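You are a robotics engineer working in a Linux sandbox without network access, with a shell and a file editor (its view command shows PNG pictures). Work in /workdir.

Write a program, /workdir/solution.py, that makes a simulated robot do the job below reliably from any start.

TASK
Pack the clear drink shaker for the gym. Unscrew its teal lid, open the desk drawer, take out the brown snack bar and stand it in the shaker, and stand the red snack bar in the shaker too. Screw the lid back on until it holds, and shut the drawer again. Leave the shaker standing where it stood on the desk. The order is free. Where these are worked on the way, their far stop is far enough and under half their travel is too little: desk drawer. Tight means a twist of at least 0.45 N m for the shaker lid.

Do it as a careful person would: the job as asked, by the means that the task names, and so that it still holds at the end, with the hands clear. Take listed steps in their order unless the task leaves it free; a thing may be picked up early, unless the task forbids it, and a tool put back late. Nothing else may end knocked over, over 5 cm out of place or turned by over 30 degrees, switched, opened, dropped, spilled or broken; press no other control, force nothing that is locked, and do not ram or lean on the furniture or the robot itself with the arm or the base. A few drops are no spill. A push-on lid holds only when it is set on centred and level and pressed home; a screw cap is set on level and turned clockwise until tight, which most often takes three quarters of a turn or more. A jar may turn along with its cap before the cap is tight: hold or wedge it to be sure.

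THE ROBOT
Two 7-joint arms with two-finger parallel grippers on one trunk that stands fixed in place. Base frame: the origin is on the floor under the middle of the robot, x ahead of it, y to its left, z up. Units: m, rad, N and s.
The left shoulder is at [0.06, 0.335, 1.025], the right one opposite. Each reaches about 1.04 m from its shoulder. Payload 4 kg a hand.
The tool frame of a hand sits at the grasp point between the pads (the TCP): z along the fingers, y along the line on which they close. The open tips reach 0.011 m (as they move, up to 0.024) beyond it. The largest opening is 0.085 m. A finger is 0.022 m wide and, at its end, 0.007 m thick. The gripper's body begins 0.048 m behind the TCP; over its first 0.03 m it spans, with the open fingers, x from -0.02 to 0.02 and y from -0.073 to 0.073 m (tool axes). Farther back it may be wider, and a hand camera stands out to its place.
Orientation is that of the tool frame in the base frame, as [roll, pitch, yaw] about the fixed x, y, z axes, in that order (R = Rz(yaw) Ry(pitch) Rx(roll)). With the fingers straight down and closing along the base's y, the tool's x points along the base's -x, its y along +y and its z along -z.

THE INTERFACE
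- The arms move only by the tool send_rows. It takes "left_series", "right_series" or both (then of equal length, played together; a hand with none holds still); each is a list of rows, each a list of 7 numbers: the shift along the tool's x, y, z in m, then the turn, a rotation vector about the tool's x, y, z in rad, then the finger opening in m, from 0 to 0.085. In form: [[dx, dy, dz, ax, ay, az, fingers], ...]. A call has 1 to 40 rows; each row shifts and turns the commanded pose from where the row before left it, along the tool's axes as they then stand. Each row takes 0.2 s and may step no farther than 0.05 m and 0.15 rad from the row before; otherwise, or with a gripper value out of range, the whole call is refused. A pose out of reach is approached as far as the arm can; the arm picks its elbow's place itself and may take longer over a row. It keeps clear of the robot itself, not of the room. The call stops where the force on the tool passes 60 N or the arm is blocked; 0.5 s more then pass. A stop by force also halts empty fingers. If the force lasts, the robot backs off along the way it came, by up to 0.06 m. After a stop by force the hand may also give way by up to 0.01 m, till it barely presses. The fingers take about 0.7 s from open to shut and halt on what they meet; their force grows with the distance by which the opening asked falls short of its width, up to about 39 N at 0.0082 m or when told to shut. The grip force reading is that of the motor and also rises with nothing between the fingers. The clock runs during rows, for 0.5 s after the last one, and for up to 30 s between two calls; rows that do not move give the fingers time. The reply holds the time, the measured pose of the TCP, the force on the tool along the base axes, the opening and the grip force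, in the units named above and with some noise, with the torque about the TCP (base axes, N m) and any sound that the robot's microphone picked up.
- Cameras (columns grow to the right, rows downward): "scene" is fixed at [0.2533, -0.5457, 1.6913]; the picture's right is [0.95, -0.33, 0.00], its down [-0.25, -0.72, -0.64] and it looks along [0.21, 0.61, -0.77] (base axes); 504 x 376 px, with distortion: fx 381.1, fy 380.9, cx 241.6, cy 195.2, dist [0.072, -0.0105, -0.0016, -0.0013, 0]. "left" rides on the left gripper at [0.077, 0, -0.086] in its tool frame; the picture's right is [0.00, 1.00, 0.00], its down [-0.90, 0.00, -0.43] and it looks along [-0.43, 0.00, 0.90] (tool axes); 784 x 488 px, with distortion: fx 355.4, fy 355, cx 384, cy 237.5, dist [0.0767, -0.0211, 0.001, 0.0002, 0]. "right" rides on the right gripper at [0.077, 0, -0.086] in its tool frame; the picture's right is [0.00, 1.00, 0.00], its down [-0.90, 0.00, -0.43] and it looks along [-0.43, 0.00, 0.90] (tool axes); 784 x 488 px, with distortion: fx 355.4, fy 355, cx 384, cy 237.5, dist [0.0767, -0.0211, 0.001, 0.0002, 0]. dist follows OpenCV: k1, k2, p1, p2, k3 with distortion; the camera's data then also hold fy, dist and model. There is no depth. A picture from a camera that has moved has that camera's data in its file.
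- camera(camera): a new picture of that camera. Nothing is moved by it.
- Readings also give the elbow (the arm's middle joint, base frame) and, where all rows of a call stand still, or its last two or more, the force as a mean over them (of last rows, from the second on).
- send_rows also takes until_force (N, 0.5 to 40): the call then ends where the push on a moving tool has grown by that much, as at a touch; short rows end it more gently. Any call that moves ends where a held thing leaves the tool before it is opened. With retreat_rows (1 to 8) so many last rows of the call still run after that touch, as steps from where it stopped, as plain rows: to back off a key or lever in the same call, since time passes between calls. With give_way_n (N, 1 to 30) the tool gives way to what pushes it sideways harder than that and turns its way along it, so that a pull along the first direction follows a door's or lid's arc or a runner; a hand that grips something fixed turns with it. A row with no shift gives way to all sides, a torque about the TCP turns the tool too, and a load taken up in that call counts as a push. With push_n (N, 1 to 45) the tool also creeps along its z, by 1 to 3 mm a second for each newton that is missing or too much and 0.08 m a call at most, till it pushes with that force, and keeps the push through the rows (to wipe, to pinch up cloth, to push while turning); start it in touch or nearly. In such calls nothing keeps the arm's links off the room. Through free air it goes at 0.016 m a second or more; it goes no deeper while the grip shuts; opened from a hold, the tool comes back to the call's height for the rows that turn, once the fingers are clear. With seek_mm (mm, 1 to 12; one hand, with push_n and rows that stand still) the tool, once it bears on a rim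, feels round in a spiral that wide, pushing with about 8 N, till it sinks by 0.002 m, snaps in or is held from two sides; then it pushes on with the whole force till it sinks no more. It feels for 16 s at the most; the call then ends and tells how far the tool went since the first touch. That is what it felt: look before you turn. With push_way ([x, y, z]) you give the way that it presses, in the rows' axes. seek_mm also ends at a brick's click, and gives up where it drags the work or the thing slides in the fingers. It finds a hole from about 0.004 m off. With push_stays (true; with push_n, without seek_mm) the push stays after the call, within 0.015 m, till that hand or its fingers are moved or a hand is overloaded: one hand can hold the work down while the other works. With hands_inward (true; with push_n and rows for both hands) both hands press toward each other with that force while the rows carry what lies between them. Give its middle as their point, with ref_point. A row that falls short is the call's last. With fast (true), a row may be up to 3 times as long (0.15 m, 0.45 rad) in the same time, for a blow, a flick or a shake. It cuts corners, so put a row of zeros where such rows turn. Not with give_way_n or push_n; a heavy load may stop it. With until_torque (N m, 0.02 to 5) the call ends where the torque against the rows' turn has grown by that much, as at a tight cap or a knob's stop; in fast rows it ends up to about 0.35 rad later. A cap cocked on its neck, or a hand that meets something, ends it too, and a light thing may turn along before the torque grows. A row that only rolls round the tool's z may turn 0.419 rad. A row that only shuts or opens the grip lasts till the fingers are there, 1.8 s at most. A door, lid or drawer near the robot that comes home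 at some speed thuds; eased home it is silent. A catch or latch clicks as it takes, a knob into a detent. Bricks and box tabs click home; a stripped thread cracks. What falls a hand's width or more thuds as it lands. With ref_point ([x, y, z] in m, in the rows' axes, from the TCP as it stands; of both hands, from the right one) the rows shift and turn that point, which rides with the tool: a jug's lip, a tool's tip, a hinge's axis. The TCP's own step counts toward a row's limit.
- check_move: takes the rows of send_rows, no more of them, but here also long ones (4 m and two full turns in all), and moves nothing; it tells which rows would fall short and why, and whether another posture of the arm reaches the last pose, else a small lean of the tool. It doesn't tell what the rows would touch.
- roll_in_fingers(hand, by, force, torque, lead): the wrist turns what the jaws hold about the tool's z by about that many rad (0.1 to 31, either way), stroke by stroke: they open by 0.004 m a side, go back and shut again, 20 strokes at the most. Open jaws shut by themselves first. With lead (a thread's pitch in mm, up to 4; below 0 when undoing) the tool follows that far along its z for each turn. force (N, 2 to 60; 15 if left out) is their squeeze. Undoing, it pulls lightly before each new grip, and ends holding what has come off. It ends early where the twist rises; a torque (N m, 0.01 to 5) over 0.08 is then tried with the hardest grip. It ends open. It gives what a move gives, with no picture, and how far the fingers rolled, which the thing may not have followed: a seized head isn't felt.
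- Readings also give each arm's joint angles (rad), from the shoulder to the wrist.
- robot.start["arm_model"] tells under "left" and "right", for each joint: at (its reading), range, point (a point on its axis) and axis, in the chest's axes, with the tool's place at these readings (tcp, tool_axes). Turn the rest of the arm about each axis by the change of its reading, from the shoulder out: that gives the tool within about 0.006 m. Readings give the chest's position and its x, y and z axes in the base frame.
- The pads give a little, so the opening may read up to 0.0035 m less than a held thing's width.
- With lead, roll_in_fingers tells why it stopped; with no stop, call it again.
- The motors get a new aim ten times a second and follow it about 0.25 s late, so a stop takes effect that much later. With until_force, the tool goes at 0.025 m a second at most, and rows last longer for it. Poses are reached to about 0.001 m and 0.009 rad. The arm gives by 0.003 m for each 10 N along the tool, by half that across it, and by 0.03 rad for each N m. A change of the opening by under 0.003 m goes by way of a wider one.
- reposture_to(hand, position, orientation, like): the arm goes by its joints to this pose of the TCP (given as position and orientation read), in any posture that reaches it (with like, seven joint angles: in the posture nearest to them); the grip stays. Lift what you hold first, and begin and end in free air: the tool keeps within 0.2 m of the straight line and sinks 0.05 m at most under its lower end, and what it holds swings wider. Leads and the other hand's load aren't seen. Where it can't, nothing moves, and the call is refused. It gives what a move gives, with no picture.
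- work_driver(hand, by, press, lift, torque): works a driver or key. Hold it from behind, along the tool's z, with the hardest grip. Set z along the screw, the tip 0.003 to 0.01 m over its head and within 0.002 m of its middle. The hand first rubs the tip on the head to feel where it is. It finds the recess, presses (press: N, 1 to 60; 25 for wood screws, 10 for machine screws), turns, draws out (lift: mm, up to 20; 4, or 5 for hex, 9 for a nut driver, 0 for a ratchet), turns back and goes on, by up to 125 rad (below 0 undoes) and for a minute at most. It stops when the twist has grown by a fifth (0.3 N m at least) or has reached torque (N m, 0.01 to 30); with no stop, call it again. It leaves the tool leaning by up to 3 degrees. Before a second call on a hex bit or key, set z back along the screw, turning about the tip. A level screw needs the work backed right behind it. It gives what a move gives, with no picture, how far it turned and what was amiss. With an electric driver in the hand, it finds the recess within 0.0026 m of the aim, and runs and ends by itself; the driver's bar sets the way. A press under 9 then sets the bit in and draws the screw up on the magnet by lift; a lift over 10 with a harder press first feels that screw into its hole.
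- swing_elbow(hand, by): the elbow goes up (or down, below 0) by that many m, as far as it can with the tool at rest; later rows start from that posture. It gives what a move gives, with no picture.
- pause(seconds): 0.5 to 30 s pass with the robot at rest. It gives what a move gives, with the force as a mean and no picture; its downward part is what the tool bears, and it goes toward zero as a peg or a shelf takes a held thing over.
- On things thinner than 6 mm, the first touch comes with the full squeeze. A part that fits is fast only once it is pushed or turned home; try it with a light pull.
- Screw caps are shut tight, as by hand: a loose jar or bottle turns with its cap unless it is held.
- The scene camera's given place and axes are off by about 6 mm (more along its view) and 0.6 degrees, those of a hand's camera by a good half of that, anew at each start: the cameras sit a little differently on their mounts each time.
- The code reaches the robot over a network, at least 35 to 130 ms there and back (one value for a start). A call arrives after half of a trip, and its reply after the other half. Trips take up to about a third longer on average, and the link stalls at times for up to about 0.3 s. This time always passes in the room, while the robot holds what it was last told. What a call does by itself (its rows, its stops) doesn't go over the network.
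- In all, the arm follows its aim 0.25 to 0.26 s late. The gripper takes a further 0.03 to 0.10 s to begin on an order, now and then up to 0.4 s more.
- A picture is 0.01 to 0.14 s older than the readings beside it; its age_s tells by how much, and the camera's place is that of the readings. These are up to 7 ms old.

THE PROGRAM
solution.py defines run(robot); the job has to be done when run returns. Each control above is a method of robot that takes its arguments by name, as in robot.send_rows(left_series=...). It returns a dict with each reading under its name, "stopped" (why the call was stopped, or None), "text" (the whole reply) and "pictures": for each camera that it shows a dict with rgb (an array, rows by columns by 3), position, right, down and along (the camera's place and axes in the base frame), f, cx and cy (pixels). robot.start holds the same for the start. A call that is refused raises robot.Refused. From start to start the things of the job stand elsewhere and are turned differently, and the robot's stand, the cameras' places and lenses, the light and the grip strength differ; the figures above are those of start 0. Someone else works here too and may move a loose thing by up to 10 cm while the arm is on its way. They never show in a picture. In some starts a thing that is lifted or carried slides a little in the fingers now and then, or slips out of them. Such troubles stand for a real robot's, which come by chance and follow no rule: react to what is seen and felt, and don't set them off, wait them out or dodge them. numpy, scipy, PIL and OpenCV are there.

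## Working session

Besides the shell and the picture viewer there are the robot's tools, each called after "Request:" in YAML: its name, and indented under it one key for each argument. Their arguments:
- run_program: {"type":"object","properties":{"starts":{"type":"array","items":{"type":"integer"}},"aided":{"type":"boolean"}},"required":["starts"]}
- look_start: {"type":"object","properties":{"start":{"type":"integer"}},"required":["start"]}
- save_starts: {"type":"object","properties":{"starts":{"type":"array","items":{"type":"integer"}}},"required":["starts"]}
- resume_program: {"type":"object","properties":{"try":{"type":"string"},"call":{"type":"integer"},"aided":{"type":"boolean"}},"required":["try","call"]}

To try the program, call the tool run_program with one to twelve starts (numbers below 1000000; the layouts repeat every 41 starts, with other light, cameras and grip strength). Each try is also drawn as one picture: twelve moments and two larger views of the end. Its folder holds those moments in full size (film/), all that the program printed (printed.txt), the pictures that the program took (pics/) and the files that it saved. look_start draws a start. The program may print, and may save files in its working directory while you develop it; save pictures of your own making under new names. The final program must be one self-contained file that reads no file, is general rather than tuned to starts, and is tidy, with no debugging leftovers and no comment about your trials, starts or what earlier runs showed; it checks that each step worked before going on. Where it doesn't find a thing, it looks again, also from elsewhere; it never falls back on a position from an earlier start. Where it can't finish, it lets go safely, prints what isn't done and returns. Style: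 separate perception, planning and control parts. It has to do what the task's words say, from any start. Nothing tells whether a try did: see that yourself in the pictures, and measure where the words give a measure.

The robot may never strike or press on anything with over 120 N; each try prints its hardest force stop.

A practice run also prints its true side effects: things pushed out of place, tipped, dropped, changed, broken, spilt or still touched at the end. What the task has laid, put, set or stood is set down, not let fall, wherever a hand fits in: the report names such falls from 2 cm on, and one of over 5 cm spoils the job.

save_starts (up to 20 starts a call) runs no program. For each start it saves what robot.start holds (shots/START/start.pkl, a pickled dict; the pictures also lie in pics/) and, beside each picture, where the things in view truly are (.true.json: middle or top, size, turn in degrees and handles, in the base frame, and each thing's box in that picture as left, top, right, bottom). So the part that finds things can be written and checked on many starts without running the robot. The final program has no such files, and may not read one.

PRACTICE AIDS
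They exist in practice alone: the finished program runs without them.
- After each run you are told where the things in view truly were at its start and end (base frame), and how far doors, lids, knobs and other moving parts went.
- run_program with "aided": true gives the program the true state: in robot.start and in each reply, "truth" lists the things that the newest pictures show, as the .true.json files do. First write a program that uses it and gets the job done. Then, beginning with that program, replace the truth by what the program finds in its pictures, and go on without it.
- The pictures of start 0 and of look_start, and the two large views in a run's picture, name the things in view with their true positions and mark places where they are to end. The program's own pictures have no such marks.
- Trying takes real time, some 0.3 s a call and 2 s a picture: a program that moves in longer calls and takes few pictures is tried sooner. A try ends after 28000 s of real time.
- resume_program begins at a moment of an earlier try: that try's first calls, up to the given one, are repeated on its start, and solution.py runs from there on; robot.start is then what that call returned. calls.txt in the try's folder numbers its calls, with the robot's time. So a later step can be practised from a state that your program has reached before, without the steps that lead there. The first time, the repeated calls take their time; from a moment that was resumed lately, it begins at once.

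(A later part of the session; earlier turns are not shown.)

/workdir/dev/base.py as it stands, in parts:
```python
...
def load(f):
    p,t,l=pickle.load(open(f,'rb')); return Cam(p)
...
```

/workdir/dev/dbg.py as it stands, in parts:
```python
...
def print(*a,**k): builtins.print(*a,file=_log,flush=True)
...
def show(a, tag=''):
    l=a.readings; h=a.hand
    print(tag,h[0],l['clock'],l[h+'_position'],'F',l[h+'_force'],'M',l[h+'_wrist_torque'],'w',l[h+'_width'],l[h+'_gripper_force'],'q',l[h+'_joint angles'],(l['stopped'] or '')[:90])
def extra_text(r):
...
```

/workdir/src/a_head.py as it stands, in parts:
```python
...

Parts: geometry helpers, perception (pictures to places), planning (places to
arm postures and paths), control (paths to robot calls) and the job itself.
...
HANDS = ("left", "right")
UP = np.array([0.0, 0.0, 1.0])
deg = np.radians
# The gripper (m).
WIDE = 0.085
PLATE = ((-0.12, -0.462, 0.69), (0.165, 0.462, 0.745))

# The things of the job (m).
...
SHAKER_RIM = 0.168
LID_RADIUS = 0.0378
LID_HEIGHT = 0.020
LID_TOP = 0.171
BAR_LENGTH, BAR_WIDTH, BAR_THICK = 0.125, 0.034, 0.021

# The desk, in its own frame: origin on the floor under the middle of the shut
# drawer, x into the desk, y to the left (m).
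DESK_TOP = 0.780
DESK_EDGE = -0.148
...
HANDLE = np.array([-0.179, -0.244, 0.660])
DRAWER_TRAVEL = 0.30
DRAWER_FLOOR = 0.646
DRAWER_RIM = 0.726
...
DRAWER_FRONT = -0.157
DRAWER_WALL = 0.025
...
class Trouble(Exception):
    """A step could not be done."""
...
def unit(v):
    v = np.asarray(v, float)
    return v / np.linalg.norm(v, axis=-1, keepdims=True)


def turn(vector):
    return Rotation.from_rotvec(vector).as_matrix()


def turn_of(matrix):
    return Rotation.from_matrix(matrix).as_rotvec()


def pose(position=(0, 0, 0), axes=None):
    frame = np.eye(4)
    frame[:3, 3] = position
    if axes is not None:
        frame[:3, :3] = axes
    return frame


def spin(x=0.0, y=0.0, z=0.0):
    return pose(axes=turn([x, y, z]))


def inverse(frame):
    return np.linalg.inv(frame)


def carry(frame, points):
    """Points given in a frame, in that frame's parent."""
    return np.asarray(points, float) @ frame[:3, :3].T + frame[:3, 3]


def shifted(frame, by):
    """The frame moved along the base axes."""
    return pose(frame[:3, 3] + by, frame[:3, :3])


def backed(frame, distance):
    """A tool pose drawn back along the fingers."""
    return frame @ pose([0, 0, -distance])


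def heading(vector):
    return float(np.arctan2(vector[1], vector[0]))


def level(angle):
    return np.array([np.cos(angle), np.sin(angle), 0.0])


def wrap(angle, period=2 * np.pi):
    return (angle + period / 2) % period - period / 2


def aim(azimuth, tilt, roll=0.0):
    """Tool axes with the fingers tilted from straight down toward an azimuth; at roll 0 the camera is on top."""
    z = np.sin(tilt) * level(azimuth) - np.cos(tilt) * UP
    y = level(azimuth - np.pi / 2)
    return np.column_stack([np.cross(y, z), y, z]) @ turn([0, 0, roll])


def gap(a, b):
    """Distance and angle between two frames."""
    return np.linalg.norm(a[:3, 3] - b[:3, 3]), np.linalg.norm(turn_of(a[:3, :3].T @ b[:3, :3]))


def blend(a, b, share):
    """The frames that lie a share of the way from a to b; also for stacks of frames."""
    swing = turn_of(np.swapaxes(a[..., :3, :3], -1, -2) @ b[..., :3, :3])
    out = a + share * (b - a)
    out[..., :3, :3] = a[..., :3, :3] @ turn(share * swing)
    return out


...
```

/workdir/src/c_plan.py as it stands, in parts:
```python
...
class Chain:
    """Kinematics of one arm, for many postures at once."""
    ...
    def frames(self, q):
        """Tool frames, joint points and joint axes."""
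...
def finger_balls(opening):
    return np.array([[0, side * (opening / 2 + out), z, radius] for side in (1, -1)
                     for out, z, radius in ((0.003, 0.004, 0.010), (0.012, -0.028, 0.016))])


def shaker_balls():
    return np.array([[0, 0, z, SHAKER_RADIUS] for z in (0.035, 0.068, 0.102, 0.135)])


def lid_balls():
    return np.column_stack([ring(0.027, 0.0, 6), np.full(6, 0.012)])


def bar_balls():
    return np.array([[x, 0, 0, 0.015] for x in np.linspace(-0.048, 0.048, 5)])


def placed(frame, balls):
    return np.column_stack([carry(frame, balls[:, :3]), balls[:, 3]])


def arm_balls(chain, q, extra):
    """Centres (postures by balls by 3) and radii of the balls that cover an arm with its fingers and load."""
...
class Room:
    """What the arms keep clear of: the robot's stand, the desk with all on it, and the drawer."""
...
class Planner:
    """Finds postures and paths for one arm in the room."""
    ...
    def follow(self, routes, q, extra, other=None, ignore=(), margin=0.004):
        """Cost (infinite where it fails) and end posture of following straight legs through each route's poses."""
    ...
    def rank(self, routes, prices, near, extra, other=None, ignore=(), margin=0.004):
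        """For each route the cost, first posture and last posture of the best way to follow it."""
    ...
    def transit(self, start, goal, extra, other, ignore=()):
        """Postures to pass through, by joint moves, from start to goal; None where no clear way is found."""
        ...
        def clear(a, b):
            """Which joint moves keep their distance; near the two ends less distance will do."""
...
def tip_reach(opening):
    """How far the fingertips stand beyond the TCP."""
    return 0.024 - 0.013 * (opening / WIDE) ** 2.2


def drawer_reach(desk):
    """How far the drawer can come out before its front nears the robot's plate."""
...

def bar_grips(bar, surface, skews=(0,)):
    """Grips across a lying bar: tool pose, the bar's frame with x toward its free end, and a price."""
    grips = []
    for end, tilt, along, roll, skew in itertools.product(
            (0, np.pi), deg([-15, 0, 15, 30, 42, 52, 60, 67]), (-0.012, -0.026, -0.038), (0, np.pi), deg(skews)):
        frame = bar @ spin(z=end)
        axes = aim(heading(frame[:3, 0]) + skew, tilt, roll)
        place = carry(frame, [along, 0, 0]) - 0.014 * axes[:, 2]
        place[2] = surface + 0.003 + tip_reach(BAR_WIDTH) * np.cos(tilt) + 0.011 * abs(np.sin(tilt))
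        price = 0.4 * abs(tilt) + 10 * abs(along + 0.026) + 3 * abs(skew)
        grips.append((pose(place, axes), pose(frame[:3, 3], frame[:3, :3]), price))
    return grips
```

View /workdir/pics/m.png

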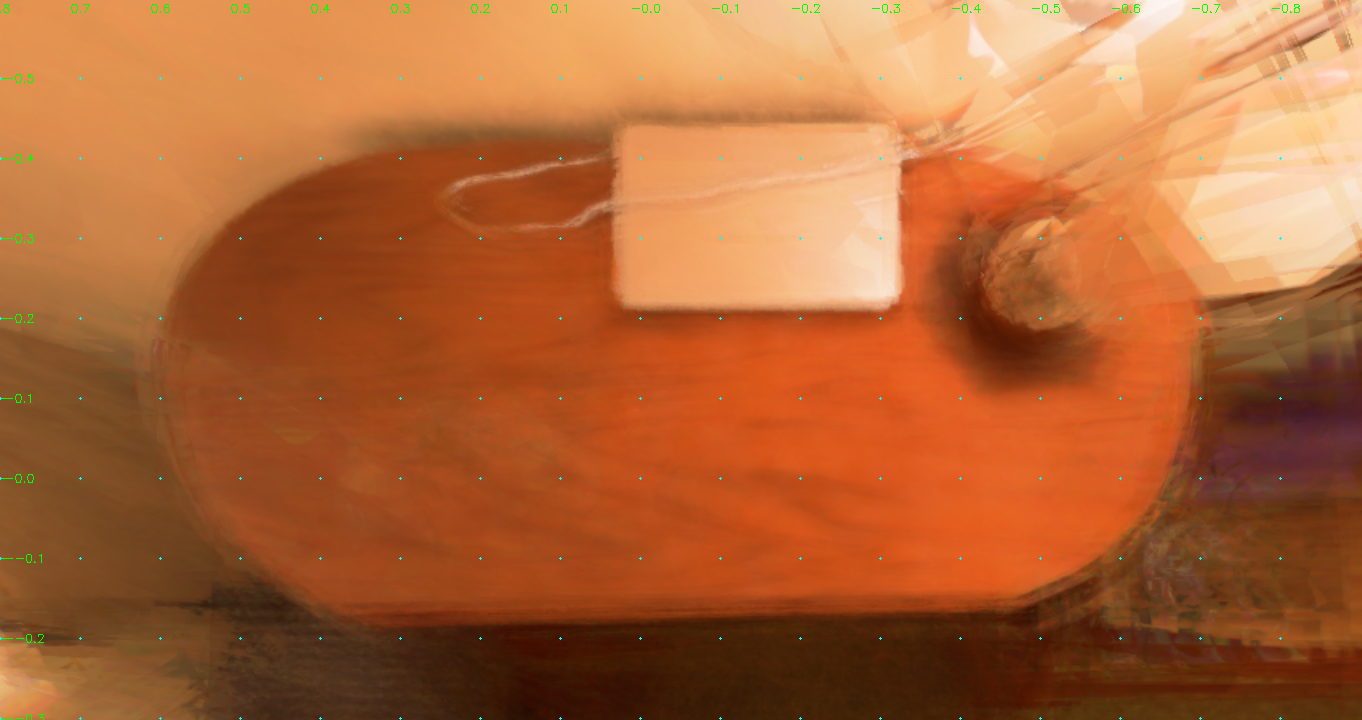

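```bash
cd /workdir && python - <<'E'
import re
h=open('src/a_head.py').read()
h=h.replace('''WIDE = 0.085
''','''WIDE = 0.085
CAMERA_PLACE, CAMERA_PITCH = (0.077, 0.0, -0.086), -0.445
''')
h=h.replace('''LID_TOP = 0.171
''','''LID_TOP = 0.171
RING_RADIUS, RING_HEIGHT = 0.0385, 0.143
''').replace('''BAR_LENGTH, BAR_WIDTH, BAR_THICK = 0.125, 0.034, 0.021
''','''BAR_LENGTH, BAR_WIDTH, BAR_THICK = 0.125, 0.034, 0.021
BAR_FIN = 0.018
''')
open('src/a_head.py','w').write(h)

p=open('src/c_plan.py').read()
p=p[:p.index('def bar_grips')]
p+='''def handle_routes(desk, pulled, goal):
    """Ways to take the drawer by its handle and slide it, with their prices."""
    routes, prices = [], []
    for tilt, lean, roll in itertools.product(deg([52, 60, 70, 80]), deg([0, 15, -15, 30, -30]), deg([90, -90])):
        grip = desk @ pose(HANDLE - [pulled, 0, 0], aim(0, tilt, roll)) @ spin(y=lean) @ pose([0, 0, -0.015])
        end = shifted(grip, (pulled - goal) * desk[:3, 0])
        routes.append([backed(grip, 0.05), grip, end, backed(end, 0.025)])
        prices.append(abs(lean) + abs(tilt - deg(70)))
    return routes, prices


def panel_routes(desk, pulled, goal):
    """Ways to take the drawer by the top of its front panel and slide it, with their prices."""
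    routes, prices = [], []
    for side, lean, roll in itertools.product((-0.22, -0.1, 0.05, 0.2), deg([0, 25, -25, 45, -45]), deg([90, -90])):
        place = [DRAWER_FRONT + DRAWER_WALL / 2 - pulled, side, DRAWER_RIM]
        grip = desk @ pose(place, aim(0, 0, roll)) @ spin(y=lean)
        end = shifted(grip, (pulled - goal) * desk[:3, 0])
        routes.append([shifted(grip, 0.06 * UP), grip, end, shifted(end, 0.06 * UP)])
        prices.append(abs(lean))
    return routes, prices


def viewpoints(target, azimuths, slopes, distances):
    """Tool poses from which the hand's camera looks down at a point."""
    camera = inverse(pose(CAMERA_PLACE) @ spin(y=CAMERA_PITCH))
    return [[backed(pose(target, aim(azimuth, np.pi / 2 - slope, roll)), distance) @ camera]
            for azimuth, slope, distance, roll in itertools.product(azimuths, slopes, distances, (0, np.pi))]


def over_desk(desk, point):
    """How far a point lies outside the desk's front edge."""
    return max(0.0, DESK_EDGE + 0.05 - carry(inverse(desk), point)[0])


def shaker_grip(shaker, azimuth):
    return pose(shaker[:3, 3] + 0.075 * UP, aim(azimuth, deg(87))) @ pose([0, 0, -0.001])


def work_poses(side, tips):
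    """Tool poses at which the hand on one side can hold the shaker for the other, its mouth tipped toward that one."""
    return [pose([x, y, 0.90], aim(-side * azimuth, deg(87))) @ spin(z=side * tip)
            for x, y, azimuth, tip in itertools.product((0.5, 0.58, 0.66, 0.74), (-0.14, 0, 0.14, 0.28),
                                                        deg([15, 40, 65]), tips)]


def lid_grip(lid, azimuth, tilt=0.0, roll=0.0):
    """A grip across the lid, whose frame is at the middle of its lower edge."""
    axes = aim(azimuth, tilt, roll)
    height = 0.005 + tip_reach(2 * LID_RADIUS) * np.cos(tilt) + 0.011 * np.sin(tilt)
    return lid @ pose([0, 0, height] - 0.004 * np.sin(tilt) * level(azimuth), axes)


def bar_grip(bar, surface, tilt, along, roll, skew):
    """A grip across the width of a lying bar, whose x points to the end that stays free."""
    axes = aim(heading(bar[:3, 0]) + skew, tilt, roll)
    place = carry(bar, [along, 0, 0]) - 0.014 * axes[:, 2]
    place[2] = surface + 0.003 + tip_reach(BAR_WIDTH) * np.cos(tilt) + 0.011 * abs(np.sin(tilt))
    return pose(place, axes)


def bar_grips(bar, surface, skews):
    """Grips across a lying bar: for each the bar's frame, the tool's pose and a price."""
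    return [(bar @ spin(z=end), bar_grip(bar @ spin(z=end), surface, tilt, along, roll, skew),
             0.4 * abs(tilt) + 10 * abs(along + 0.026) + 3 * abs(skew))
            for end, tilt, along, roll, skew in itertools.product(
                (0, np.pi), deg([-15, 0, 15, 30, 42, 52, 60, 67]), (-0.012, -0.024, -0.034), (0, np.pi), deg(skews))]


def fin_grip(overlap):
    """In a bar's frame: the tool pointing at its free end, closing on its thickness, the tips so far over it."""
    return pose([BAR_LENGTH / 2 + tip_reach(0) - overlap, 0, 0], np.array([[0, 0, -1], [1, 0, 0], [0, -1, 0]]))


def slide_in(shaker, height, flip):
    """Tool poses that bring a bar held by its fin into the tipped shaker, its foot so high over the axis."""
    axis = shaker[:3, 2]
    upper = unit(UP - axis[2] * axis)
    reach = BAR_LENGTH - BAR_FIN + tip_reach(0)
    route = []
    for depth, foot, hand in ((-0.025, height, height), (0.06, height, height), (reach + 0.011, height - 0.006, 0.0)):
        tip = carry(shaker, [0, 0, SHAKER_RIM - depth]) + foot * upper
        z = unit(-reach * axis + (foot - hand) * upper)
        x = unit(np.cross(flip * upper, z))
        route.append(pose(tip - reach * z, np.column_stack([x, np.cross(z, x), z])))
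    return route
'''
open('src/c_plan.py','w').write(p)
E
cat > src/d_ctrl.py <<'E'

# ================================================================ control

class Slipped(Trouble):
    """What a hand held has left it."""


class Arm:
    """One arm: its readings, what it holds, and the robot calls that move it."""

    def __init__(self, robot, hand, readings, room):
        self.robot, self.hand, self.readings, self.room = robot, hand, readings, room
        self.side = 1 if hand == "left" else -1
        self.chain = Chain(robot.start["arm_model"][hand], np.array(robot.start["chest position"]))
        self.planner = Planner(self.chain, room)
        self.other = None
        self.opening = WIDE
        self.command = self.tool
        self.thing, self.held, self.load, self.least = None, None, np.empty((0, 4)), 0.0

    def read(self, name):
        return np.array(self.readings[f"{self.hand}_{name}"], float)

    @property
    def tool(self):
        return pose(self.read("position"), Rotation.from_euler("xyz", self.read("orientation")).as_matrix())

    @property
    def joints(self):
        return self.read("joint angles")

    @property
    def width(self):
        return float(self.read("width"))

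    def extra(self):
        return np.vstack([finger_balls(self.width), self.load])

    def balls(self, posture=None, bare=False):
        """The balls that cover the arm; bare leaves out the fingers and what they hold."""
        q = self.joints if posture is None else posture
        centres, radii = arm_balls(self.chain, q[None], np.empty((0, 4)) if bare else self.extra())
        return np.column_stack([centres[0], radii])

    def hold(self, thing, frame, balls):
        """Note that the fingers hold a thing, which is at this frame."""
        self.thing, self.held = thing, inverse(self.tool) @ frame
        self.load, self.least = placed(self.held, balls), max(0.5 * self.width, self.width - 0.02)
        self.room.things.pop(thing, None)

    def forget(self):
        self.thing, self.held, self.load, self.least = None, None, np.empty((0, 4)), 0.0

    def call(self, name, **arguments):
        try:
            reply = getattr(self.robot, name)(**arguments)
        except self.robot.Refused as refusal:
            raise Trouble(f"{name} was refused: {refusal}") from refusal
        self.readings.update(reply)
        for arm in (self, self.other):
            if arm.width < arm.least:
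                thing, self.command = arm.thing, self.tool
                arm.forget()
                raise Slipped(f"the {thing} left the {arm.hand} hand")
        return reply

    def send(self, rows, **options):
        for i in range(0, len(rows), 40):
            reply = self.call("send_rows", **{f"{self.hand}_series": rows[i:i + 40]}, **options)
            if reply["stopped"]:
                break
        return reply

    def rows(self, route, step, angle):
        rows, here = [], self.command
        for goal in route:
            length, swing = gap(here, goal)
            count = max(1, int(np.ceil(max(length / step, swing / angle))))
            marks = [blend(here, goal, share) for share in np.linspace(0, 1, count + 1)]
            for a, b in zip(marks, marks[1:]):
                move = inverse(a) @ b
                rows.append([float(x) for x in (*move[:3, 3], *turn_of(move[:3, :3]), self.opening)])
            here = goal
        return rows

    def feel(self, *route, step=0.006, angle=0.1, **options):
        """Straight legs through the poses; tells whether something stopped the hand on the way."""
        stopped = bool(self.send(self.rows(route, step, angle), **options)["stopped"])
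        length, swing = gap(self.tool, route[-1])
        astray = stopped or "push_n" in options or length > 0.012 or swing > 0.06
        self.command = self.tool if astray else route[-1]
        return stopped

    def glide(self, *route, step=0.02, angle=0.1):
        """Straight legs through the poses, in free air."""
        self.feel(*route, step=step, angle=angle)
        length, swing = gap(self.tool, route[-1])
        if length > 0.015 or swing > 0.08:
            raise Trouble(f"the {self.hand} hand fell short of its goal")

    def fingers(self, opening):
        """Set the opening, which lets go of what is held, and tell the width reached."""
        if opening > 0:
            self.forget()
        self.opening = float(opening)
        self.send([[0.0] * 6 + [self.opening]] * 2)
        return self.width

    def can_follow(self, *route, ignore=(), margin=0.002):
        cost, _ = self.planner.follow(np.array([[self.tool, *route]]), self.joints[None], self.extra(),
                                      self.other.balls(bare=True), ignore, margin)
        return bool(np.isfinite(cost[0]))

    def travel(self, posture):
        """Go to a posture by joint moves on a clear way."""
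        if np.abs(posture - self.joints).max() < 0.03:
            return
        way = self.planner.transit(self.joints, posture, self.extra(), self.other.balls())
        if way is None:
            raise Trouble(f"no clear way for the {self.hand} arm")
        for goal in way:
            start = self.joints
            count = int(np.ceil(np.abs(goal - start).max() / 0.9))
            for share in np.linspace(0, 1, count + 1)[1:]:
                q = start + share * (goal - start)
                tool = self.chain.frames(q[None])[0][0]
                reply = self.call("reposture_to", hand=self.hand, position=tool[:3, 3].tolist(), like=q.tolist(),
                                  orientation=Rotation.from_matrix(tool[:3, :3]).as_euler("xyz").tolist())
                self.command = tool
                if reply["stopped"] or gap(self.tool, tool)[0] > 0.02:
                    self.command = self.tool
                    raise Trouble(f"the {self.hand} arm was stopped on its way")

    def picture(self, camera=None):
        return self.call("camera", camera=camera or self.hand)["pictures"][camera or self.hand]
E
cat > src/e_job.py <<'E'

# ================================================================ the job

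HANDLE_RANGE = 0.13
STROKE = 2.6
TIGHT = 0.70
TIP = deg(58)


def best_route(arms, routes, prices, opening=None, ignore=(), margin=0.004):
    """The arm, the route's number and the first posture of the cheapest route that can be followed, or None."""
    options = []
    for arm in arms:
        extra = arm.extra() if opening is None else finger_balls(opening)
        cost, first, _ = arm.planner.rank(routes, prices, arm.joints, extra, arm.other.balls(), ignore, margin)
        options.append((cost.min(), arm, int(cost.argmin()), first[cost.argmin()]))
    cost, *choice = min(options, key=lambda option: option[0])
    return choice if np.isfinite(cost) else None


def best_meeting(holder, costs, postures, routes, prices, extra):
    """Of the holder's postures the best one at which the other arm can follow one of the routes that belong to it.

    Gives the posture's number, that route and the other arm's first posture.
    """
    worker = holder.other
    usable = np.flatnonzero(np.isfinite(costs))
    usable = usable[np.argsort(costs[usable])][:40]
    if len(usable):
        routes = np.array([routes(k) for k in usable])
        alone = worker.planner.rank(routes.reshape(-1, *routes.shape[2:]), np.tile(prices, len(usable)),
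                                    worker.joints, extra)[0]
        total = costs[usable] + alone.reshape(len(usable), -1).min(1)
        for k in np.argsort(total)[:np.isfinite(total).sum()]:
            other = holder.balls(postures[usable[k]], bare=True)
            cost, first, _ = worker.planner.rank(routes[k], prices, worker.joints, extra, other, margin=0.0)
            if np.isfinite(cost.min()):
                return usable[k], routes[k, cost.argmin()], first[cost.argmin()]
    raise Trouble("the hands find no place to meet")


class Job:
    """The steps of the job, and what is known of the things between them."""

    def __init__(self, robot):
        self.room, readings = Room(), dict(robot.start)
        self.arms = [Arm(robot, hand, readings, self.room) for hand in HANDS]
        self.arms[0].other, self.arms[1].other = self.arms[::-1]
        self.eyes = Eyes(robot.start["pictures"])
        self.shaker = None
        self.home_grip = None
        self.capped = True
        self.lid = None
        self.bars = {}
        self.packed = []

    # ---------------------------------------------------------------- looking

    def view(self, arm):
        return self.eyes.view(arm.hand, arm.picture(), arm.tool, arm.width, arm.other.balls())

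    def overview(self):
        self.park(*self.arms)
        arms = np.vstack([arm.balls() for arm in self.arms])
        return [self.eyes.view("scene", self.arms[0].picture("scene"), hidden=arms), *map(self.view, self.arms)]

    def view_from(self, target, slopes, distances):
        """A view of a point from the free hand that gets there best, or None."""
        free = [arm for arm in self.arms if arm.thing is None]
        ahead = heading(self.room.desk[:3, 0])
        turns = deg([0, 20, -20, 45, -45])
        routes = viewpoints(target, ahead + turns, deg(slopes), distances)
        choice = best_route(free, routes, np.repeat(np.abs(turns), len(routes) // len(turns)), margin=0.03)
        if choice is None:
            return None
        self.park(choice[0].other)
        choice[0].travel(choice[2])
        return self.view(choice[0])

    def search_desk(self, find):
        """Look over the desk, and then along it from nearer, till a finder gives something."""
        found = find(self.overview())
        for side in (0.0, 0.25, -0.25):
            if found is None:
                view = self.view_from(carry(self.room.desk, [0, side, DESK_TOP]), (50, 65), (0.4, 0.5))
                found = view and find([view])
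        return found

    def search_drawer(self, find):
        """Look into the drawer, from above and under the desk's edge, till a finder gives something."""
        for side, (depth, slopes) in itertools.product((-0.13, 0.13), ((-0.26, (55, 65)), (-0.15, (28, 34)))):
            view = self.view_from(carry(self.room.desk, [depth, side, DRAWER_FLOOR]), slopes, (0.33, 0.4))
            found = view and find([view])
            if found is not None:
                return found
        return None

    def note_shaker(self, frame):
        self.shaker, self.room.things["shaker"] = frame, placed(frame, shaker_balls())

    def note_lid(self, frame):
        self.lid, self.room.things["lid"] = frame, placed(frame @ pose([0, 0, LID_HEIGHT / 2]), lid_balls())

    def note_bar(self, name, frame):
        self.bars[name], self.room.things[name] = frame, placed(frame, bar_balls())

    def locate_shaker(self):
        found = self.search_desk(lambda views: self.eyes.shaker(views, self.room, self.capped, self.shaker))
        if found is None:
            raise Trouble("the shaker is not to be seen")
        self.note_shaker(found)

    def locate_bar(self, name):
        places = [(self.search_desk, DESK_TOP), (self.search_drawer, DRAWER_FLOOR)][:1 + (self.room.pulled > 0.1)]
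        for search, surface in places[::-1] if name == "brown bar" else places:
            found = search(lambda views: self.eyes.bar(views, self.room, name, surface))
            if found is not None:
                return self.note_bar(name, found)
        raise Trouble(f"the {name} is not to be seen")

    def survey(self):
        views = self.overview()
        self.room.desk = self.eyes.desk(views)
        if self.room.desk is None:
            raise Trouble("the desk is not to be seen")
        self.locate_shaker()
        self.locate_bar("red bar")

    def close_in(self, arm, thing, route, find, ignore=()):
        """Follow a route up to its last pose, looking at the thing from each pose and shifting the rest with it.

        Gives the thing's frame and the shift; the shift is None where the thing calls for a new plan.
        """
        shift, seen = np.eye(4), thing
        for stop in route[:-1]:
            arm.glide(shift @ stop)
            seen = find([self.view(arm)], seen)
            if seen is None:
                return None, None
            shift = seen @ inverse(thing)
            length, swing = gap(thing, seen)
            if length > 0.025 or swing > 0.25 or not arm.can_follow(shift @ stop, shift @ route[-1], ignore=ignore,
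                                                                   margin=-0.002):
                return seen, None
        arm.glide(shift @ route[-2])
        return seen, shift

    # ---------------------------------------------------------------- arms

    def park(self, *arms):
        for arm in arms:
            place = [0.40, 0.5 * arm.side, 1.13]
            if np.linalg.norm(arm.tool[:3, 3] - place) > 0.02:
                choice = best_route([arm], [[pose(place, aim(-0.45 * arm.side, deg(tilt)))] for tilt in (20, 30)], (0, 0))
                if choice is None:
                    raise Trouble(f"the {arm.hand} arm cannot be parked")
                arm.travel(choice[2])

    def withdraw(self, arm, *legs):
        """Leave by the first of some shifts that is clear."""
        for shift in legs:
            if arm.can_follow(shifted(arm.command, shift)):
                return arm.glide(shifted(arm.command, shift))

    # ---------------------------------------------------------------- drawer

    def slide_drawer(self, goal, by_handle, to_stop=False):
        """One haul of the drawer; to_stop goes on gently till it meets its stop."""
        desk, inward = self.room.desk, self.room.desk[:3, 0]
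        routes, prices = (handle_routes if by_handle else panel_routes)(desk, self.room.pulled, goal)
        opening = 0.028 if by_handle else 0.05
        self.park(*self.arms)
        pulled, self.room.pulled = self.room.pulled, 0.0
        choice = best_route(self.arms, routes, prices, opening, margin=-0.006)
        self.room.pulled = pulled
        if choice is None:
            raise Trouble("no hand reaches the drawer")
        arm, number, posture = choice
        before, grip = routes[number][:2]
        arm.fingers(opening)
        arm.travel(posture)
        arm.glide(before)
        if by_handle and arm.feel(backed(grip, -0.025), until_force=5):
            self.note_drawer_front(arm)
            arm.glide(backed(arm.tool, 0.007))
        elif not by_handle:
            arm.feel(grip, until_force=8)
        low, high = (0.008, 0.018) if by_handle else (0.02, 0.032)
        if not low < arm.fingers(0) < high:
            arm.fingers(opening)
            arm.glide(before)
            raise Trouble("the fingers missed the drawer")
        start = arm.tool
        way = np.sign(pulled - goal) * inward
        length = abs(pulled - goal)
        arm.feel(shifted(arm.command, (length - 0.025 * to_stop) * way), step=0.012)
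        if to_stop:
            arm.feel(shifted(arm.command, 0.045 * way), step=0.003, until_force=12)
        self.room.pulled = pulled - (arm.tool[:3, 3] - start[:3, 3]) @ inward
        kept = arm.width > low
        arm.command = arm.tool
        arm.fingers(opening)
        if by_handle:
            arm.glide(backed(arm.command, 0.025))
            self.withdraw(arm, -0.03 * arm.command[:3, 2])
        else:
            arm.glide(shifted(arm.command, 0.06 * UP))
        if not kept or abs(self.room.pulled - goal) > 0.02:
            raise Trouble("the drawer did not follow the hand")

    def note_drawer_front(self, arm):
        """The fingertips touch the drawer's front: this tells where the desk is, or how far out the drawer."""
        tips = [(x, y * (arm.width / 2 + 0.007), tip_reach(arm.width)) for x in (-0.011, 0.011) for y in (-1, 1)]
        front = carry(inverse(self.room.desk) @ arm.tool, tips)[:, 0].max()
        error = front - (DRAWER_FRONT - self.room.pulled)
        if self.room.pulled == 0 and abs(error) < 0.02:
            self.room.desk = self.room.desk @ pose([error, 0, 0])

    def open_drawer(self):
        if self.room.pulled < HANDLE_RANGE - 0.025:
            self.slide_drawer(HANDLE_RANGE, by_handle=True)
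        reach = drawer_reach(self.room.desk)
        self.slide_drawer(reach, by_handle=False, to_stop=reach == DRAWER_TRAVEL)

    def shut_drawer(self):
        if self.room.pulled > HANDLE_RANGE + 0.025:
            self.slide_drawer(HANDLE_RANGE, by_handle=False)
        if self.room.pulled > 0.004:
            self.slide_drawer(0.0, by_handle=True, to_stop=True)
        if self.room.pulled > 0.008:
            raise Trouble("the drawer stands ajar")

    # ---------------------------------------------------------------- shaker

    def shaker_plan(self, arms):
        """The arm, the route to the shaker and its first posture, for a grip from which it can be carried and tipped."""
        options = []
        for arm in arms:
            routes, prices = [], []
            for slant, azimuth in itertools.product(deg(np.arange(-60, 61, 12)), deg([15, 60])):
                grip = shaker_grip(self.shaker, heading(self.shaker[:3, 3] - arm.chain.shoulder) + slant)
                work = pose([0.62, 0.05, 0.9], aim(-arm.side * azimuth, deg(87)))
                routes.append([shifted(backed(grip, 0.16), 0.06 * UP), backed(grip, 0.075), grip,
                               shifted(grip, 0.04 * UP), work, work @ spin(z=arm.side * TIP)])
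                prices.append(0.3 * abs(slant))
            cost, first, _ = arm.planner.rank(routes, prices, arm.joints, finger_balls(WIDE), ignore=("shaker",))
            options.append((cost.min(), arm, routes[cost.argmin()][:3], first[cost.argmin()]))
        cost, *choice = min(options, key=lambda option: option[0])
        return choice if np.isfinite(cost) else None

    def take_shaker(self, arms):
        """Grip the shaker from the side with one of the arms and lift it."""
        for _ in range(4):
            plan = self.shaker_plan(arms)
            if plan is None:
                raise Trouble("no hand reaches the shaker")
            arm, route, posture = plan
            self.park(arm.other)
            arm.fingers(WIDE)
            arm.travel(posture)
            seen, shift = self.close_in(arm, self.shaker, route, ignore=("shaker",),
                                        find=lambda views, near: self.eyes.shaker(views, self.room, self.capped, near))
            if seen is None:
                self.locate_shaker()
                continue
            self.note_shaker(seen)
            if shift is None:
                continue
            arm.feel(shift @ route[-1], step=0.005, until_force=4)
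            seen = self.eyes.shaker([self.view(arm)], self.room, self.capped, seen)
            if seen is not None:
                self.note_shaker(seen)
            offset = carry(inverse(arm.tool), self.shaker[:3, 3] + 0.075 * UP)
            if offset[2] < 0.007 and 0.074 < arm.fingers(0) < 0.083:
                self.home_grip = arm.tool
                arm.hold("shaker", shifted(self.shaker, -offset[1] * arm.tool[:3, 1]), shaker_balls())
                arm.glide(shifted(arm.command, 0.04 * UP), step=0.008)
                return arm
            arm.fingers(WIDE)
            arm.glide(backed(arm.command, 0.075), step=0.008)
        raise Trouble("the shaker could not be gripped")

    def present(self, holder, tips, routes, prices, extra):
        """Carry the shaker to where the other hand can work on it; gives that hand's route, and brings it there."""
        poses = work_poses(holder.side, tips)
        legs = np.array([[holder.tool, blend(holder.tool, work, 1.0) @ spin(z=-holder.side * tip), work]
                         for work, tip in zip(poses, itertools.cycle(tips))])
        costs, ends = holder.planner.follow(legs, np.tile(holder.joints, (len(legs), 1)), holder.extra(),
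                                            holder.other.balls())
        costs += [3 * over_desk(self.room.desk, work[:3, 3]) for work in poses]
        number, route, posture = best_meeting(holder, costs, ends, lambda k: routes(poses[k] @ holder.held), prices, extra)
        holder.glide(*legs[number, 1:], angle=0.07)
        holder.other.travel(posture)
        shift = holder.tool @ inverse(poses[number])
        return [shift @ stop for stop in route]

    def return_shaker(self, arm):
        """Set the shaker down where it was taken from."""
        above = shifted(self.home_grip, 0.04 * UP)
        upright = aim(heading(arm.command[:3, 2]), deg(87))
        arm.glide(pose(arm.command[:3, 3], upright), above, angle=0.07)
        if not arm.feel(shifted(self.home_grip, -0.01 * UP), step=0.004, until_force=4):
            raise Trouble("the shaker found no ground")
        frame = arm.tool @ arm.held
        arm.fingers(WIDE)
        self.note_shaker(pose([*frame[:2, 3], DESK_TOP]))
        arm.glide(backed(arm.command, 0.06), step=0.008)
        self.withdraw(arm, 0.05 * UP - 0.08 * arm.command[:3, 2], 0.05 * UP)

    # ---------------------------------------------------------------- lid

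    @staticmethod
    def twisting_routes(shaker):
        """Ways to come down on the lid and turn it a stroke clockwise."""
        lid = shaker @ pose([0, 0, LID_TOP - LID_HEIGHT])
        grips = [lid_grip(lid, azimuth) for azimuth in deg(np.arange(0, 360, 60))]
        return [[backed(grip, 0.06), grip, grip @ spin(z=STROKE / 2), grip @ spin(z=STROKE)] for grip in grips]

    def grip_lid(self, arm, grip):
        arm.feel(grip, until_force=6)
        if not 0.071 < arm.fingers(0) < 0.08:
            arm.fingers(WIDE)
            arm.glide(backed(arm.command, 0.05))
            raise Trouble("the fingers missed the lid")

    def unscrew(self, arm, route):
        """Turn the lid anticlockwise, stroke by stroke, till it lifts; it is left on the neck, the hand open."""
        above, end, middle, start = route
        arm.glide(above, backed(middle, 0.06), backed(start, 0.06), angle=0.14)
        for stroke in range(5):
            self.grip_lid(arm, start)
            rise = 0.0016 * (stroke + 1) if stroke < 2 else 0.003
            arm.glide(backed(middle, rise - 0.0008), backed(end, rise), angle=0.14)
            free = stroke > 0 and not arm.feel(backed(arm.command, 0.012), step=0.003, until_force=6)
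            if free:
                arm.feel(backed(arm.command, -0.016), step=0.003, until_force=3)
            arm.fingers(WIDE)
            if free:
                return
            start = backed(route[3], rise)
            arm.glide(backed(middle, rise), start, angle=0.14)
        raise Trouble("the lid does not come off")

    def lid_spots(self):
        """Free places on the desk for the lid, and their prices."""
        spots = carry(self.room.desk, [(x, y, DESK_TOP) for x in (-0.098, -0.02) for y in np.arange(-0.36, 0.34, 0.06)])
        crowd = [self.shaker[:3, 3]] + [frame[:3, 3] for name, frame in self.bars.items() if name in self.room.things]
        lanes = np.array([point + share * unit((arm.chain.shoulder - point) * [1, 1, 0])
                          for point in crowd for arm in self.arms for share in (0.06, 0.12, 0.18)])
        near, lane = (np.linalg.norm((spots[:, None] - points)[..., :2], axis=2).min(1) for points in (np.array(crowd), lanes))
        prices = 12 * np.clip(0.22 - near, 0, None) + 12 * np.clip(0.14 - lane, 0, None)
        return spots[near > 0.125], prices[near > 0.125]

    def lay_lid_aside(self, arm, lid):
        """Lift the loose lid off the neck, with the fingers as slanted as the reach to the desk needs, and lay it there."""
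        routes, prices = [], []
        for (spot, price), tilt, roll in itertools.product(zip(*self.lid_spots()), deg([0, 30, 55]), (0, np.pi)):
            azimuth = heading(spot - arm.chain.shoulder)
            grip = lid_grip(lid, heading(carry(inverse(lid), arm.chain.shoulder)) + np.pi, tilt, roll)
            down = lid_grip(pose(spot), azimuth, tilt, roll)
            routes.append([backed(grip, 0.06), grip, shifted(grip, 0.035 * lid[:3, 2]),
                           shifted(blend(grip, down, 0.5), 0.1 * UP), shifted(down, 0.04 * UP), down, backed(down, 0.06)])
            prices.append(price + 0.5 * tilt)
        cost, first, _ = arm.planner.rank(routes, prices, arm.joints, finger_balls(WIDE), arm.other.balls(bare=True),
                                          margin=0.002)
        if not np.isfinite(cost.min()):
            raise Trouble("there is no place for the lid")
        route = routes[cost.argmin()]
        arm.travel(first[cost.argmin()])
        arm.glide(route[0])
        self.grip_lid(arm, route[1])
        arm.hold("lid", lid, placed(pose([0, 0, LID_HEIGHT / 2]), lid_balls()))
        if arm.feel(route[2], step=0.004, until_force=8):
            arm.fingers(WIDE)
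            arm.glide(backed(arm.command, 0.06))
            raise Trouble("the lid is still caught on the neck")
        self.capped = False
        arm.glide(*route[3:5])
        arm.feel(shifted(route[5], -0.008 * UP), step=0.004, until_force=3)
        frame = arm.tool @ arm.held
        arm.fingers(WIDE)
        self.note_lid(pose([*frame[:2, 3], DESK_TOP]))
        arm.glide(backed(arm.command, 0.06), step=0.01)

    def uncap(self):
        if not self.capped:
            return
        holder = self.take_shaker(self.arms)
        worker = holder.other
        worker.fingers(WIDE)
        route = self.present(holder, (0.0,), self.twisting_routes, np.zeros(6), finger_balls(WIDE))
        self.unscrew(worker, route)
        worker.glide(backed(worker.command, 0.06))
        self.lay_lid_aside(worker, holder.tool @ holder.held @ pose([0, 0, LID_TOP - LID_HEIGHT + 0.003]))
        self.park(worker)
        self.return_shaker(holder)

    def take_lid(self):
        """Lift the lid off the desk with an arm whose partner reaches the shaker."""
        for _ in range(4):
            arms = [arm for arm in self.arms if self.shaker_plan([arm.other])]
            grips = list(itertools.product(deg(np.arange(-90, 136, 15)), deg([0, 30, 45, 58]), (0, np.pi)))
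            routes = [[backed(grip, 0.07), grip, shifted(grip, 0.04 * UP)] for grip in (lid_grip(self.lid, *g) for g in grips)]
            choice = arms and best_route(arms, routes, [tilt for _, tilt, _ in grips], WIDE, ("lid",), 0.002)
            if not choice:
                raise Trouble("no hand reaches the lid")
            arm, number, posture = choice
            self.park(arm.other)
            arm.fingers(WIDE)
            arm.travel(posture)
            seen, shift = self.close_in(arm, self.lid, routes[number][:2], ignore=("lid",),
                                        find=lambda views, near: self.eyes.lid(views, self.room, near))
            if seen is None:
                seen = self.search_desk(lambda views: self.eyes.lid(views, self.room))
            if seen is None:
                raise Trouble("the lid is not to be seen")
            self.note_lid(seen)
            if shift is not None:
                self.grip_lid(arm, shift @ routes[number][1])
                seen = shifted(seen, -carry(inverse(arm.tool), seen[:3, 3])[1] * arm.tool[:3, 1])
                arm.hold("lid", seen, placed(pose([0, 0, LID_HEIGHT / 2]), lid_balls()))
                arm.glide(shifted(arm.command, 0.04 * UP), step=0.008)
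                return arm
        raise Trouble("the lid could not be gripped")

    def seat_lid(self, arm, above, seated):
        """Lower the lid on to the neck, feeling for it where the lid bears on the rim."""
        down = unit(seated[:3, 3] - above[:3, 3])
        arm.glide(above)
        arm.feel(shifted(seated, 0.01 * down), step=0.003, until_force=4)
        if (seated[:3, 3] - arm.tool[:3, 3]) @ down > 0.005:
            way = (arm.tool[:3, :3].T @ down).tolist()
            arm.send([[0.0] * 7] * 2, push_n=8, seek_mm=6, push_way=way)
            arm.command = arm.tool
        return (seated[:3, 3] - arm.tool[:3, 3]) @ down < 0.005

    def screw_tight(self, arm, route):
        """Turn the lid clockwise, stroke by stroke, till the twist says it is tight."""
        def twist():
            return -arm.read("wrist_torque") @ arm.tool[:3, 2]

        _, start, middle, end = route
        for stroke in range(6):
            self.grip_lid(arm, start)
            sunk = np.linalg.norm(arm.command[:3, 3] - start[:3, 3])
            stopped = arm.feel(middle, end @ spin(z=-0.3), step=0.02, angle=0.14, push_n=5, until_torque=0.35)
            for _ in range(14 if stopped else 0):
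                if twist() > TIGHT:
                    break
                arm.feel(arm.command @ spin(z=0.03), angle=0.015)
            tight = twist() > TIGHT
            arm.fingers(WIDE)
            if tight:
                arm.glide(backed(arm.command, 0.06))
                return
            arm.glide(middle, start, angle=0.14)
        arm.glide(backed(arm.command, 0.06))
        raise Trouble("the lid does not get tight")

    def cap(self):
        worker = self.take_lid()
        self.park(worker)
        holder = self.take_shaker([worker.other])

        def routes(shaker):
            grips = [shaker @ pose([0, 0, LID_TOP - LID_HEIGHT + 0.003]) @ spin(z=angle) @ inverse(worker.held)
                     for angle in deg(np.arange(0, 360, 45))]
            return [[shifted(grip, 0.04 * shaker[:3, 2]), grip, backed(grip, 0.06)] for grip in grips]

        route = self.present(holder, (0.0,), routes, np.zeros(8), finger_balls(WIDE),
                             )
        if not self.seat_lid(worker, *route[:2]):
            worker.glide(route[0])
            raise Trouble("the lid does not find the neck")
        worker.fingers(WIDE)
        self.capped = True
        worker.glide(backed(worker.command, 0.06))
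        twists = self.twisting_routes(holder.tool @ holder.held)
        cost, first, _ = worker.planner.rank(twists, np.zeros(len(twists)), worker.joints, finger_balls(WIDE),
                                             holder.balls(bare=True), margin=0.0)
        if not np.isfinite(cost.min()):
            raise Trouble("the hand cannot turn the lid there")
        worker.travel(first[cost.argmin()])
        worker.glide(twists[cost.argmin()][0])
        self.screw_tight(worker, twists[cost.argmin()])
        self.park(worker)
        self.return_shaker(holder)

    # ---------------------------------------------------------------- bars

    def take_bar(self, name):
        """Lift a bar by a grip across its width."""
        self.locate_bar(name)
        for _ in range(7):
            bar = self.bars[name]
            in_drawer = bar[2, 3] < DRAWER_RIM
            surface = DRAWER_FLOOR if in_drawer else DESK_TOP
            self.park(*self.arms)
            for skews, opening in (((0,), 0.058), ((18, -18, 34, -34), 0.08)):
                grips = bar_grips(bar, surface, skews)
                routes = [[backed(grip, 0.13 if in_drawer else 0.08), backed(grip, 0.06), grip] for _, grip, _ in grips]
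                choice = best_route(self.arms, routes, [price for *_, price in grips], opening, (name,), 0.003)
                if choice:
                    break
            else:
                self.drag_bar(name, surface)
                self.locate_bar(name)
                continue
            arm, number, posture = choice
            arm.fingers(opening)
            arm.travel(posture)
            seen, shift = self.close_in(arm, grips[number][0], routes[number][1:], ignore=(name,),
                                        find=lambda views, near: self.eyes.bar(views, self.room, name, surface, near))
            if shift is not None:
                self.note_bar(name, seen)
                blocked = arm.feel(shift @ routes[number][-1], until_force=6)
                if not blocked and BAR_THICK - 0.004 < arm.fingers(0) < BAR_WIDTH + 0.003:
                    self.lift_bar(arm, name, seen, in_drawer)
                    return arm
                arm.fingers(opening)
                seen = None
            arm.glide(backed(arm.command, 0.06))
            if seen is None:
                self.locate_bar(name)
            else:
                self.note_bar(name, seen)
        raise Trouble(f"the {name} could not be gripped")

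    def lift_bar(self, arm, name, bar, in_drawer):
        """Note how the closing fingers have centred and turned the bar, and lift it clear."""
        across = arm.tool[:3, 1] * np.sign(arm.tool[:3, 1] @ bar[:3, 1])
        pads = carry(arm.tool, [0, 0, 0.014])
        along = np.cross(across, UP)
        middle = pads + ((bar[:3, 3] - pads) @ bar[:3, 0]) * along
        frame = pose([*middle[:2], bar[2, 3]], np.column_stack([along, across, np.cross(along, across)]))
        if arm.width < (BAR_THICK + BAR_WIDTH) / 2:
            frame = shifted(frame @ spin(x=np.pi / 2), (BAR_WIDTH - BAR_THICK) / 2 * UP)
        arm.hold(name, frame, bar_balls())
        arm.glide(shifted(backed(arm.command, 0.02), 0.006 * UP), step=0.008)
        outward, back = -self.room.desk[:3, 0], -arm.command[:3, 2]
        for _ in range(8):
            if placed(arm.tool, arm.load)[:, 2].min() > DESK_TOP + 0.05:
                break
            self.withdraw(arm, 0.04 * UP, 0.04 * back, 0.03 * outward, 0.02 * UP + 0.02 * outward, 0.015 * UP)

    def drag_bar(self, name, surface):
        raise Trouble(f"no hand reaches the {name}")

    def hand_over(self, giver):
        """The other hand takes the bar end-on by the thin fin at its free end."""
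        taker, name = giver.other, giver.thing
        take = inverse(fin_grip(BAR_FIN))[:3, :3]
        bars = [pose([x, y, 0.95], aim(-taker.side * azimuth, tilt, roll) @ take)
                for x, y, azimuth, tilt, roll in itertools.product(
                    (0.6, 0.76), (0.0,), deg([20, 45, 70, 95]), deg([45, 70, 90]), deg(np.arange(0, 360, 45)))]
        held = giver.held if giver.width > 0.012 else giver.held @ spin(z=np.pi)
        prices = [3 * over_desk(self.room.desk, bar[:3, 3]) for bar in bars]
        costs, postures, _ = giver.planner.rank([[bar @ inverse(held), backed(bar @ inverse(held), 0.06)] for bar in bars],
                                                prices, giver.joints, giver.extra(), taker.balls())

        def routes(k):
            grips = [bars[k] @ fin_grip(0.032) @ spin(z=flip) for flip in (0, np.pi)]
            return [[backed(grip, 0.075), grip] for grip in grips]

        number, route, posture = best_meeting(giver, costs, postures, routes, np.zeros(2), finger_balls(0.06))
        giver.travel(postures[number])
        taker.fingers(0.06)
        taker.travel(posture)
        bar = giver.tool @ held
        shift = bar @ inverse(bars[number])
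        taker.glide(shift @ route[0])
        taker.feel(shift @ route[1], until_force=6)
        thick = False
        for _ in range(9):
            width = taker.fingers(0)
            if thick and 0.0015 < width < 0.006:
                break
            thick = thick or width >= 0.006
            taker.fingers(0.035)
            taker.feel(backed(taker.command, 0.005 if width >= 0.006 else -0.008), until_force=6)
        else:
            taker.glide(shift @ route[0])
            raise Trouble(f"the {taker.hand} hand did not get hold of the {name}")
        taker.hold(name, taker.tool @ inverse(fin_grip(BAR_FIN)), bar_balls())
        giver.fingers(0.06)
        giver.glide(backed(giver.command, 0.06), step=0.01)
        return taker

    def pack(self, name):
        """Stand a bar in the shaker."""
        if name in self.packed:
            return
        worker = self.hand_over(self.take_bar(name))
        if not self.shaker_plan([worker.other]):
            self.park(worker.other)
            worker = self.hand_over(worker)
        self.park(worker.other, worker)
        holder = self.take_shaker([worker.other])
        height = 0.011 if self.packed else -0.006
        route = self.present(holder, (TIP,), lambda shaker: [slide_in(shaker, height, flip) for flip in (1, -1)],
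                             np.zeros(2), finger_balls(0))
        worker.glide(route[0])
        worker.feel(*route[1:], until_force=4)
        if np.linalg.norm(worker.tool[:3, 3] - route[-1][:3, 3]) > 0.02:
            worker.glide(route[0], step=0.01)
            raise Trouble(f"the {name} does not go into the shaker")
        worker.fingers(0.011)
        worker.glide(backed(worker.command, 0.08), step=0.008)
        self.packed.append(name)
        self.park(worker)
        self.return_shaker(holder)

    # ---------------------------------------------------------------- the whole

    def let_go(self):
        """Put down whatever is held, and park the arms."""
        for arm in self.arms:
            if arm.thing == "shaker":
                self.park(arm.other)
                self.return_shaker(arm)
        self.park(*self.arms)

    def attempt(self, step, *arguments):
        for _ in range(3):
            try:
                step(*arguments)
                return True
            except Trouble as trouble:
                print(f"Trouble: {trouble}.")
            try:
                self.let_go()
            except Trouble as trouble:
                print(f"Trouble in letting go: {trouble}.")
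        return False

    def run(self):
        steps = [("find the things", self.survey), ("open the drawer", self.open_drawer), ("unscrew the lid", self.uncap),
                 ("pack the red bar", self.pack, "red bar"), ("pack the brown bar", self.pack, "brown bar"),
                 ("screw the lid on", self.cap), ("shut the drawer", self.shut_drawer), ("clear the hands", self.let_go)]
        undone = [words for words, *step in steps if not self.attempt(*step)]
        print("Not done: " + ", ".join(undone) + "." if undone else "All done.")


def run(robot):
    Job(robot).run()
E
cat > dev/stub.py <<'E'

class TView:
    def __init__(s,truth): s.truth=truth
def tget(views,name,pred=lambda t:True):
    for v in views:
        for t in v.truth or []:
            if t['name']==name and pred(t): return t
class TrueEyes:
    def __init__(s,pics): pass
    def view(s,name,picture,*a,**k): return TView(LAST['truth'])
    def desk(s,views):
        d=tget(views,'desk drawer'); return pose([*d['centre'][:2],0],turn([0,0,heading(-np.array(d['axis']))]))
    def shaker(s,views,room,capped,near=None):
        t=tget(views,'drink shaker'); return t and pose([*t['centre'][:2],.78])
    def lid(s,views,room,near=None):
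        t=tget(views,'shaker lid'); return t and pose([*t['centre'][:2],.78])
    def bar(s,views,room,name,surface,near=None):
        t=tget(views,TNAME[name],lambda t:abs(t['centre'][2]-surface-.01)<.025 and t['size'][0]>.1)
        if t is None: return None
        y=deg(t['yaw'])
        if near is not None: y=heading(near[:3,0])+wrap(y-heading(near[:3,0]),np.pi)
        return pose([*t['centre'][:2],surface+.0105],turn([0,0,y]))
Eyes=TrueEyes
E
grep -ho "'name': '[a-z ]*'" runs/*/log.txt | sort | uniq -c; cat runs/009_start3/log.txt | tail -3 | cut -c1-900
```

```text
      1 'name': 'desk drawer'
      4 'name': 'drink shaker'
     29 'name': 'shaker lid'
      5 'name': 'snack bar'cat: runs/009_start3/log.txt: No such file or directory
```

```bash
cd /workdir && python - <<'E'
import pickle
p,t,l=pickle.load(open('runs/009_start3/d1.pkl','rb')); print(t)
p,t,l=pickle.load(open('runs/012_start0/i5.pkl','rb')); print(t)
print(l['text'][:1500])
E
head -5 runs/012_start0/calls.txt | cut -c1-200; ls runs/012_start0/pics | head -5
```

```text
[{'name': 'drink shaker', 'centre': [0.559, 0.229, 0.864], 'size': [0.082, 0.082, 0.168], 'yaw': 19.0, 'tilt': 0, 'foot_top_z': [0.78, 0.948]}, {'name': 'desk drawer', 'centre': [0.52, -0.033, 0.661], 'handles': [[0.566, -0.332, 0.66]], 'moves': 'slides', 'axis': [-0.71, -0.71, 0.0], 'now': 0.3, 'shut_open': [0.0, 0.3]}, {'name': 'snack bar', 'centre': [0.561, -0.203, 0.656], 'size': [0.125, 0.034, 0.021], 'yaw': 120.0, 'tilt': 0, 'foot_top_z': [0.646, 0.667]}, {'name': 'snack bar', 'centre': [0.78, 0.245, 0.79], 'size': [0.125, 0.034, 0.021], 'yaw': 20.0, 'tilt': 0, 'foot_top_z': [0.78, 0.801]}, {'name': 'notebook', 'centre': [0.424, 0.071, 0.652], 'size': [0.155, 0.21, 0.013], 'yaw': 135.0, 'tilt': 0, 'foot_top_z': [0.646, 0.659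]}, {'name': 'pen', 'centre': [0.682, -0.067, 0.651], 'size': [0.142, 0.012, 0.01], 'yaw': 55.0, 'tilt': 0, 'foot_top_z': [0.646, 0.656]}, {'name': 'shaker lid', 'centre': [0.559, 0.229, 0.941], 'size': [0.076, 0.075, 0.02], 'yaw': 19.0, 'tilt': 0, 'foot_top_z': [0.931, 0.951]}]
[{'name': 'drink shaker', 'centre': [0.547, 0.007, 0.888], 'size': [0.082, 0.082, 0.168], 'yaw': -20.0, 'tilt': 0, 'foot_top_z': [0.804, 0.972]}, {'name': 'desk drawer', 'centre': [0.795, 0.059, 0.661], 'handles': [[0.616, -0.185, 0.66]], 'moves': 'slides', 'axis': [-1.0, 0.0, 0.0], 'now': 0.0, 'shut_open': [0.0, 0.3]}, {'name': 'snack bar', 'centre': [0.545, 0.008, 0.862], 'size': [0.125, 0.034, 0.021], 'yaw': -20.0, 'tilt': 121, 'foot_top_z': [0.803, 0.921]}, {'name': 'shaker lid', 'centre': [0.69, -0.22, 0.79], 'size': [0.076, 0.075, 0.02], 'yaw': -151.0, 'tilt': 0, 'foot_top_z': [0.78, 0.8]}]
taken
1 3.1 s reposture_to
2 5.8 s reposture_to
3 8.5 s reposture_to
4 11.2 s reposture_to
5 15.9 s reposture_to
073_scene.json
073_scene.png
094_left.json
094_left.png
099_left.json
```

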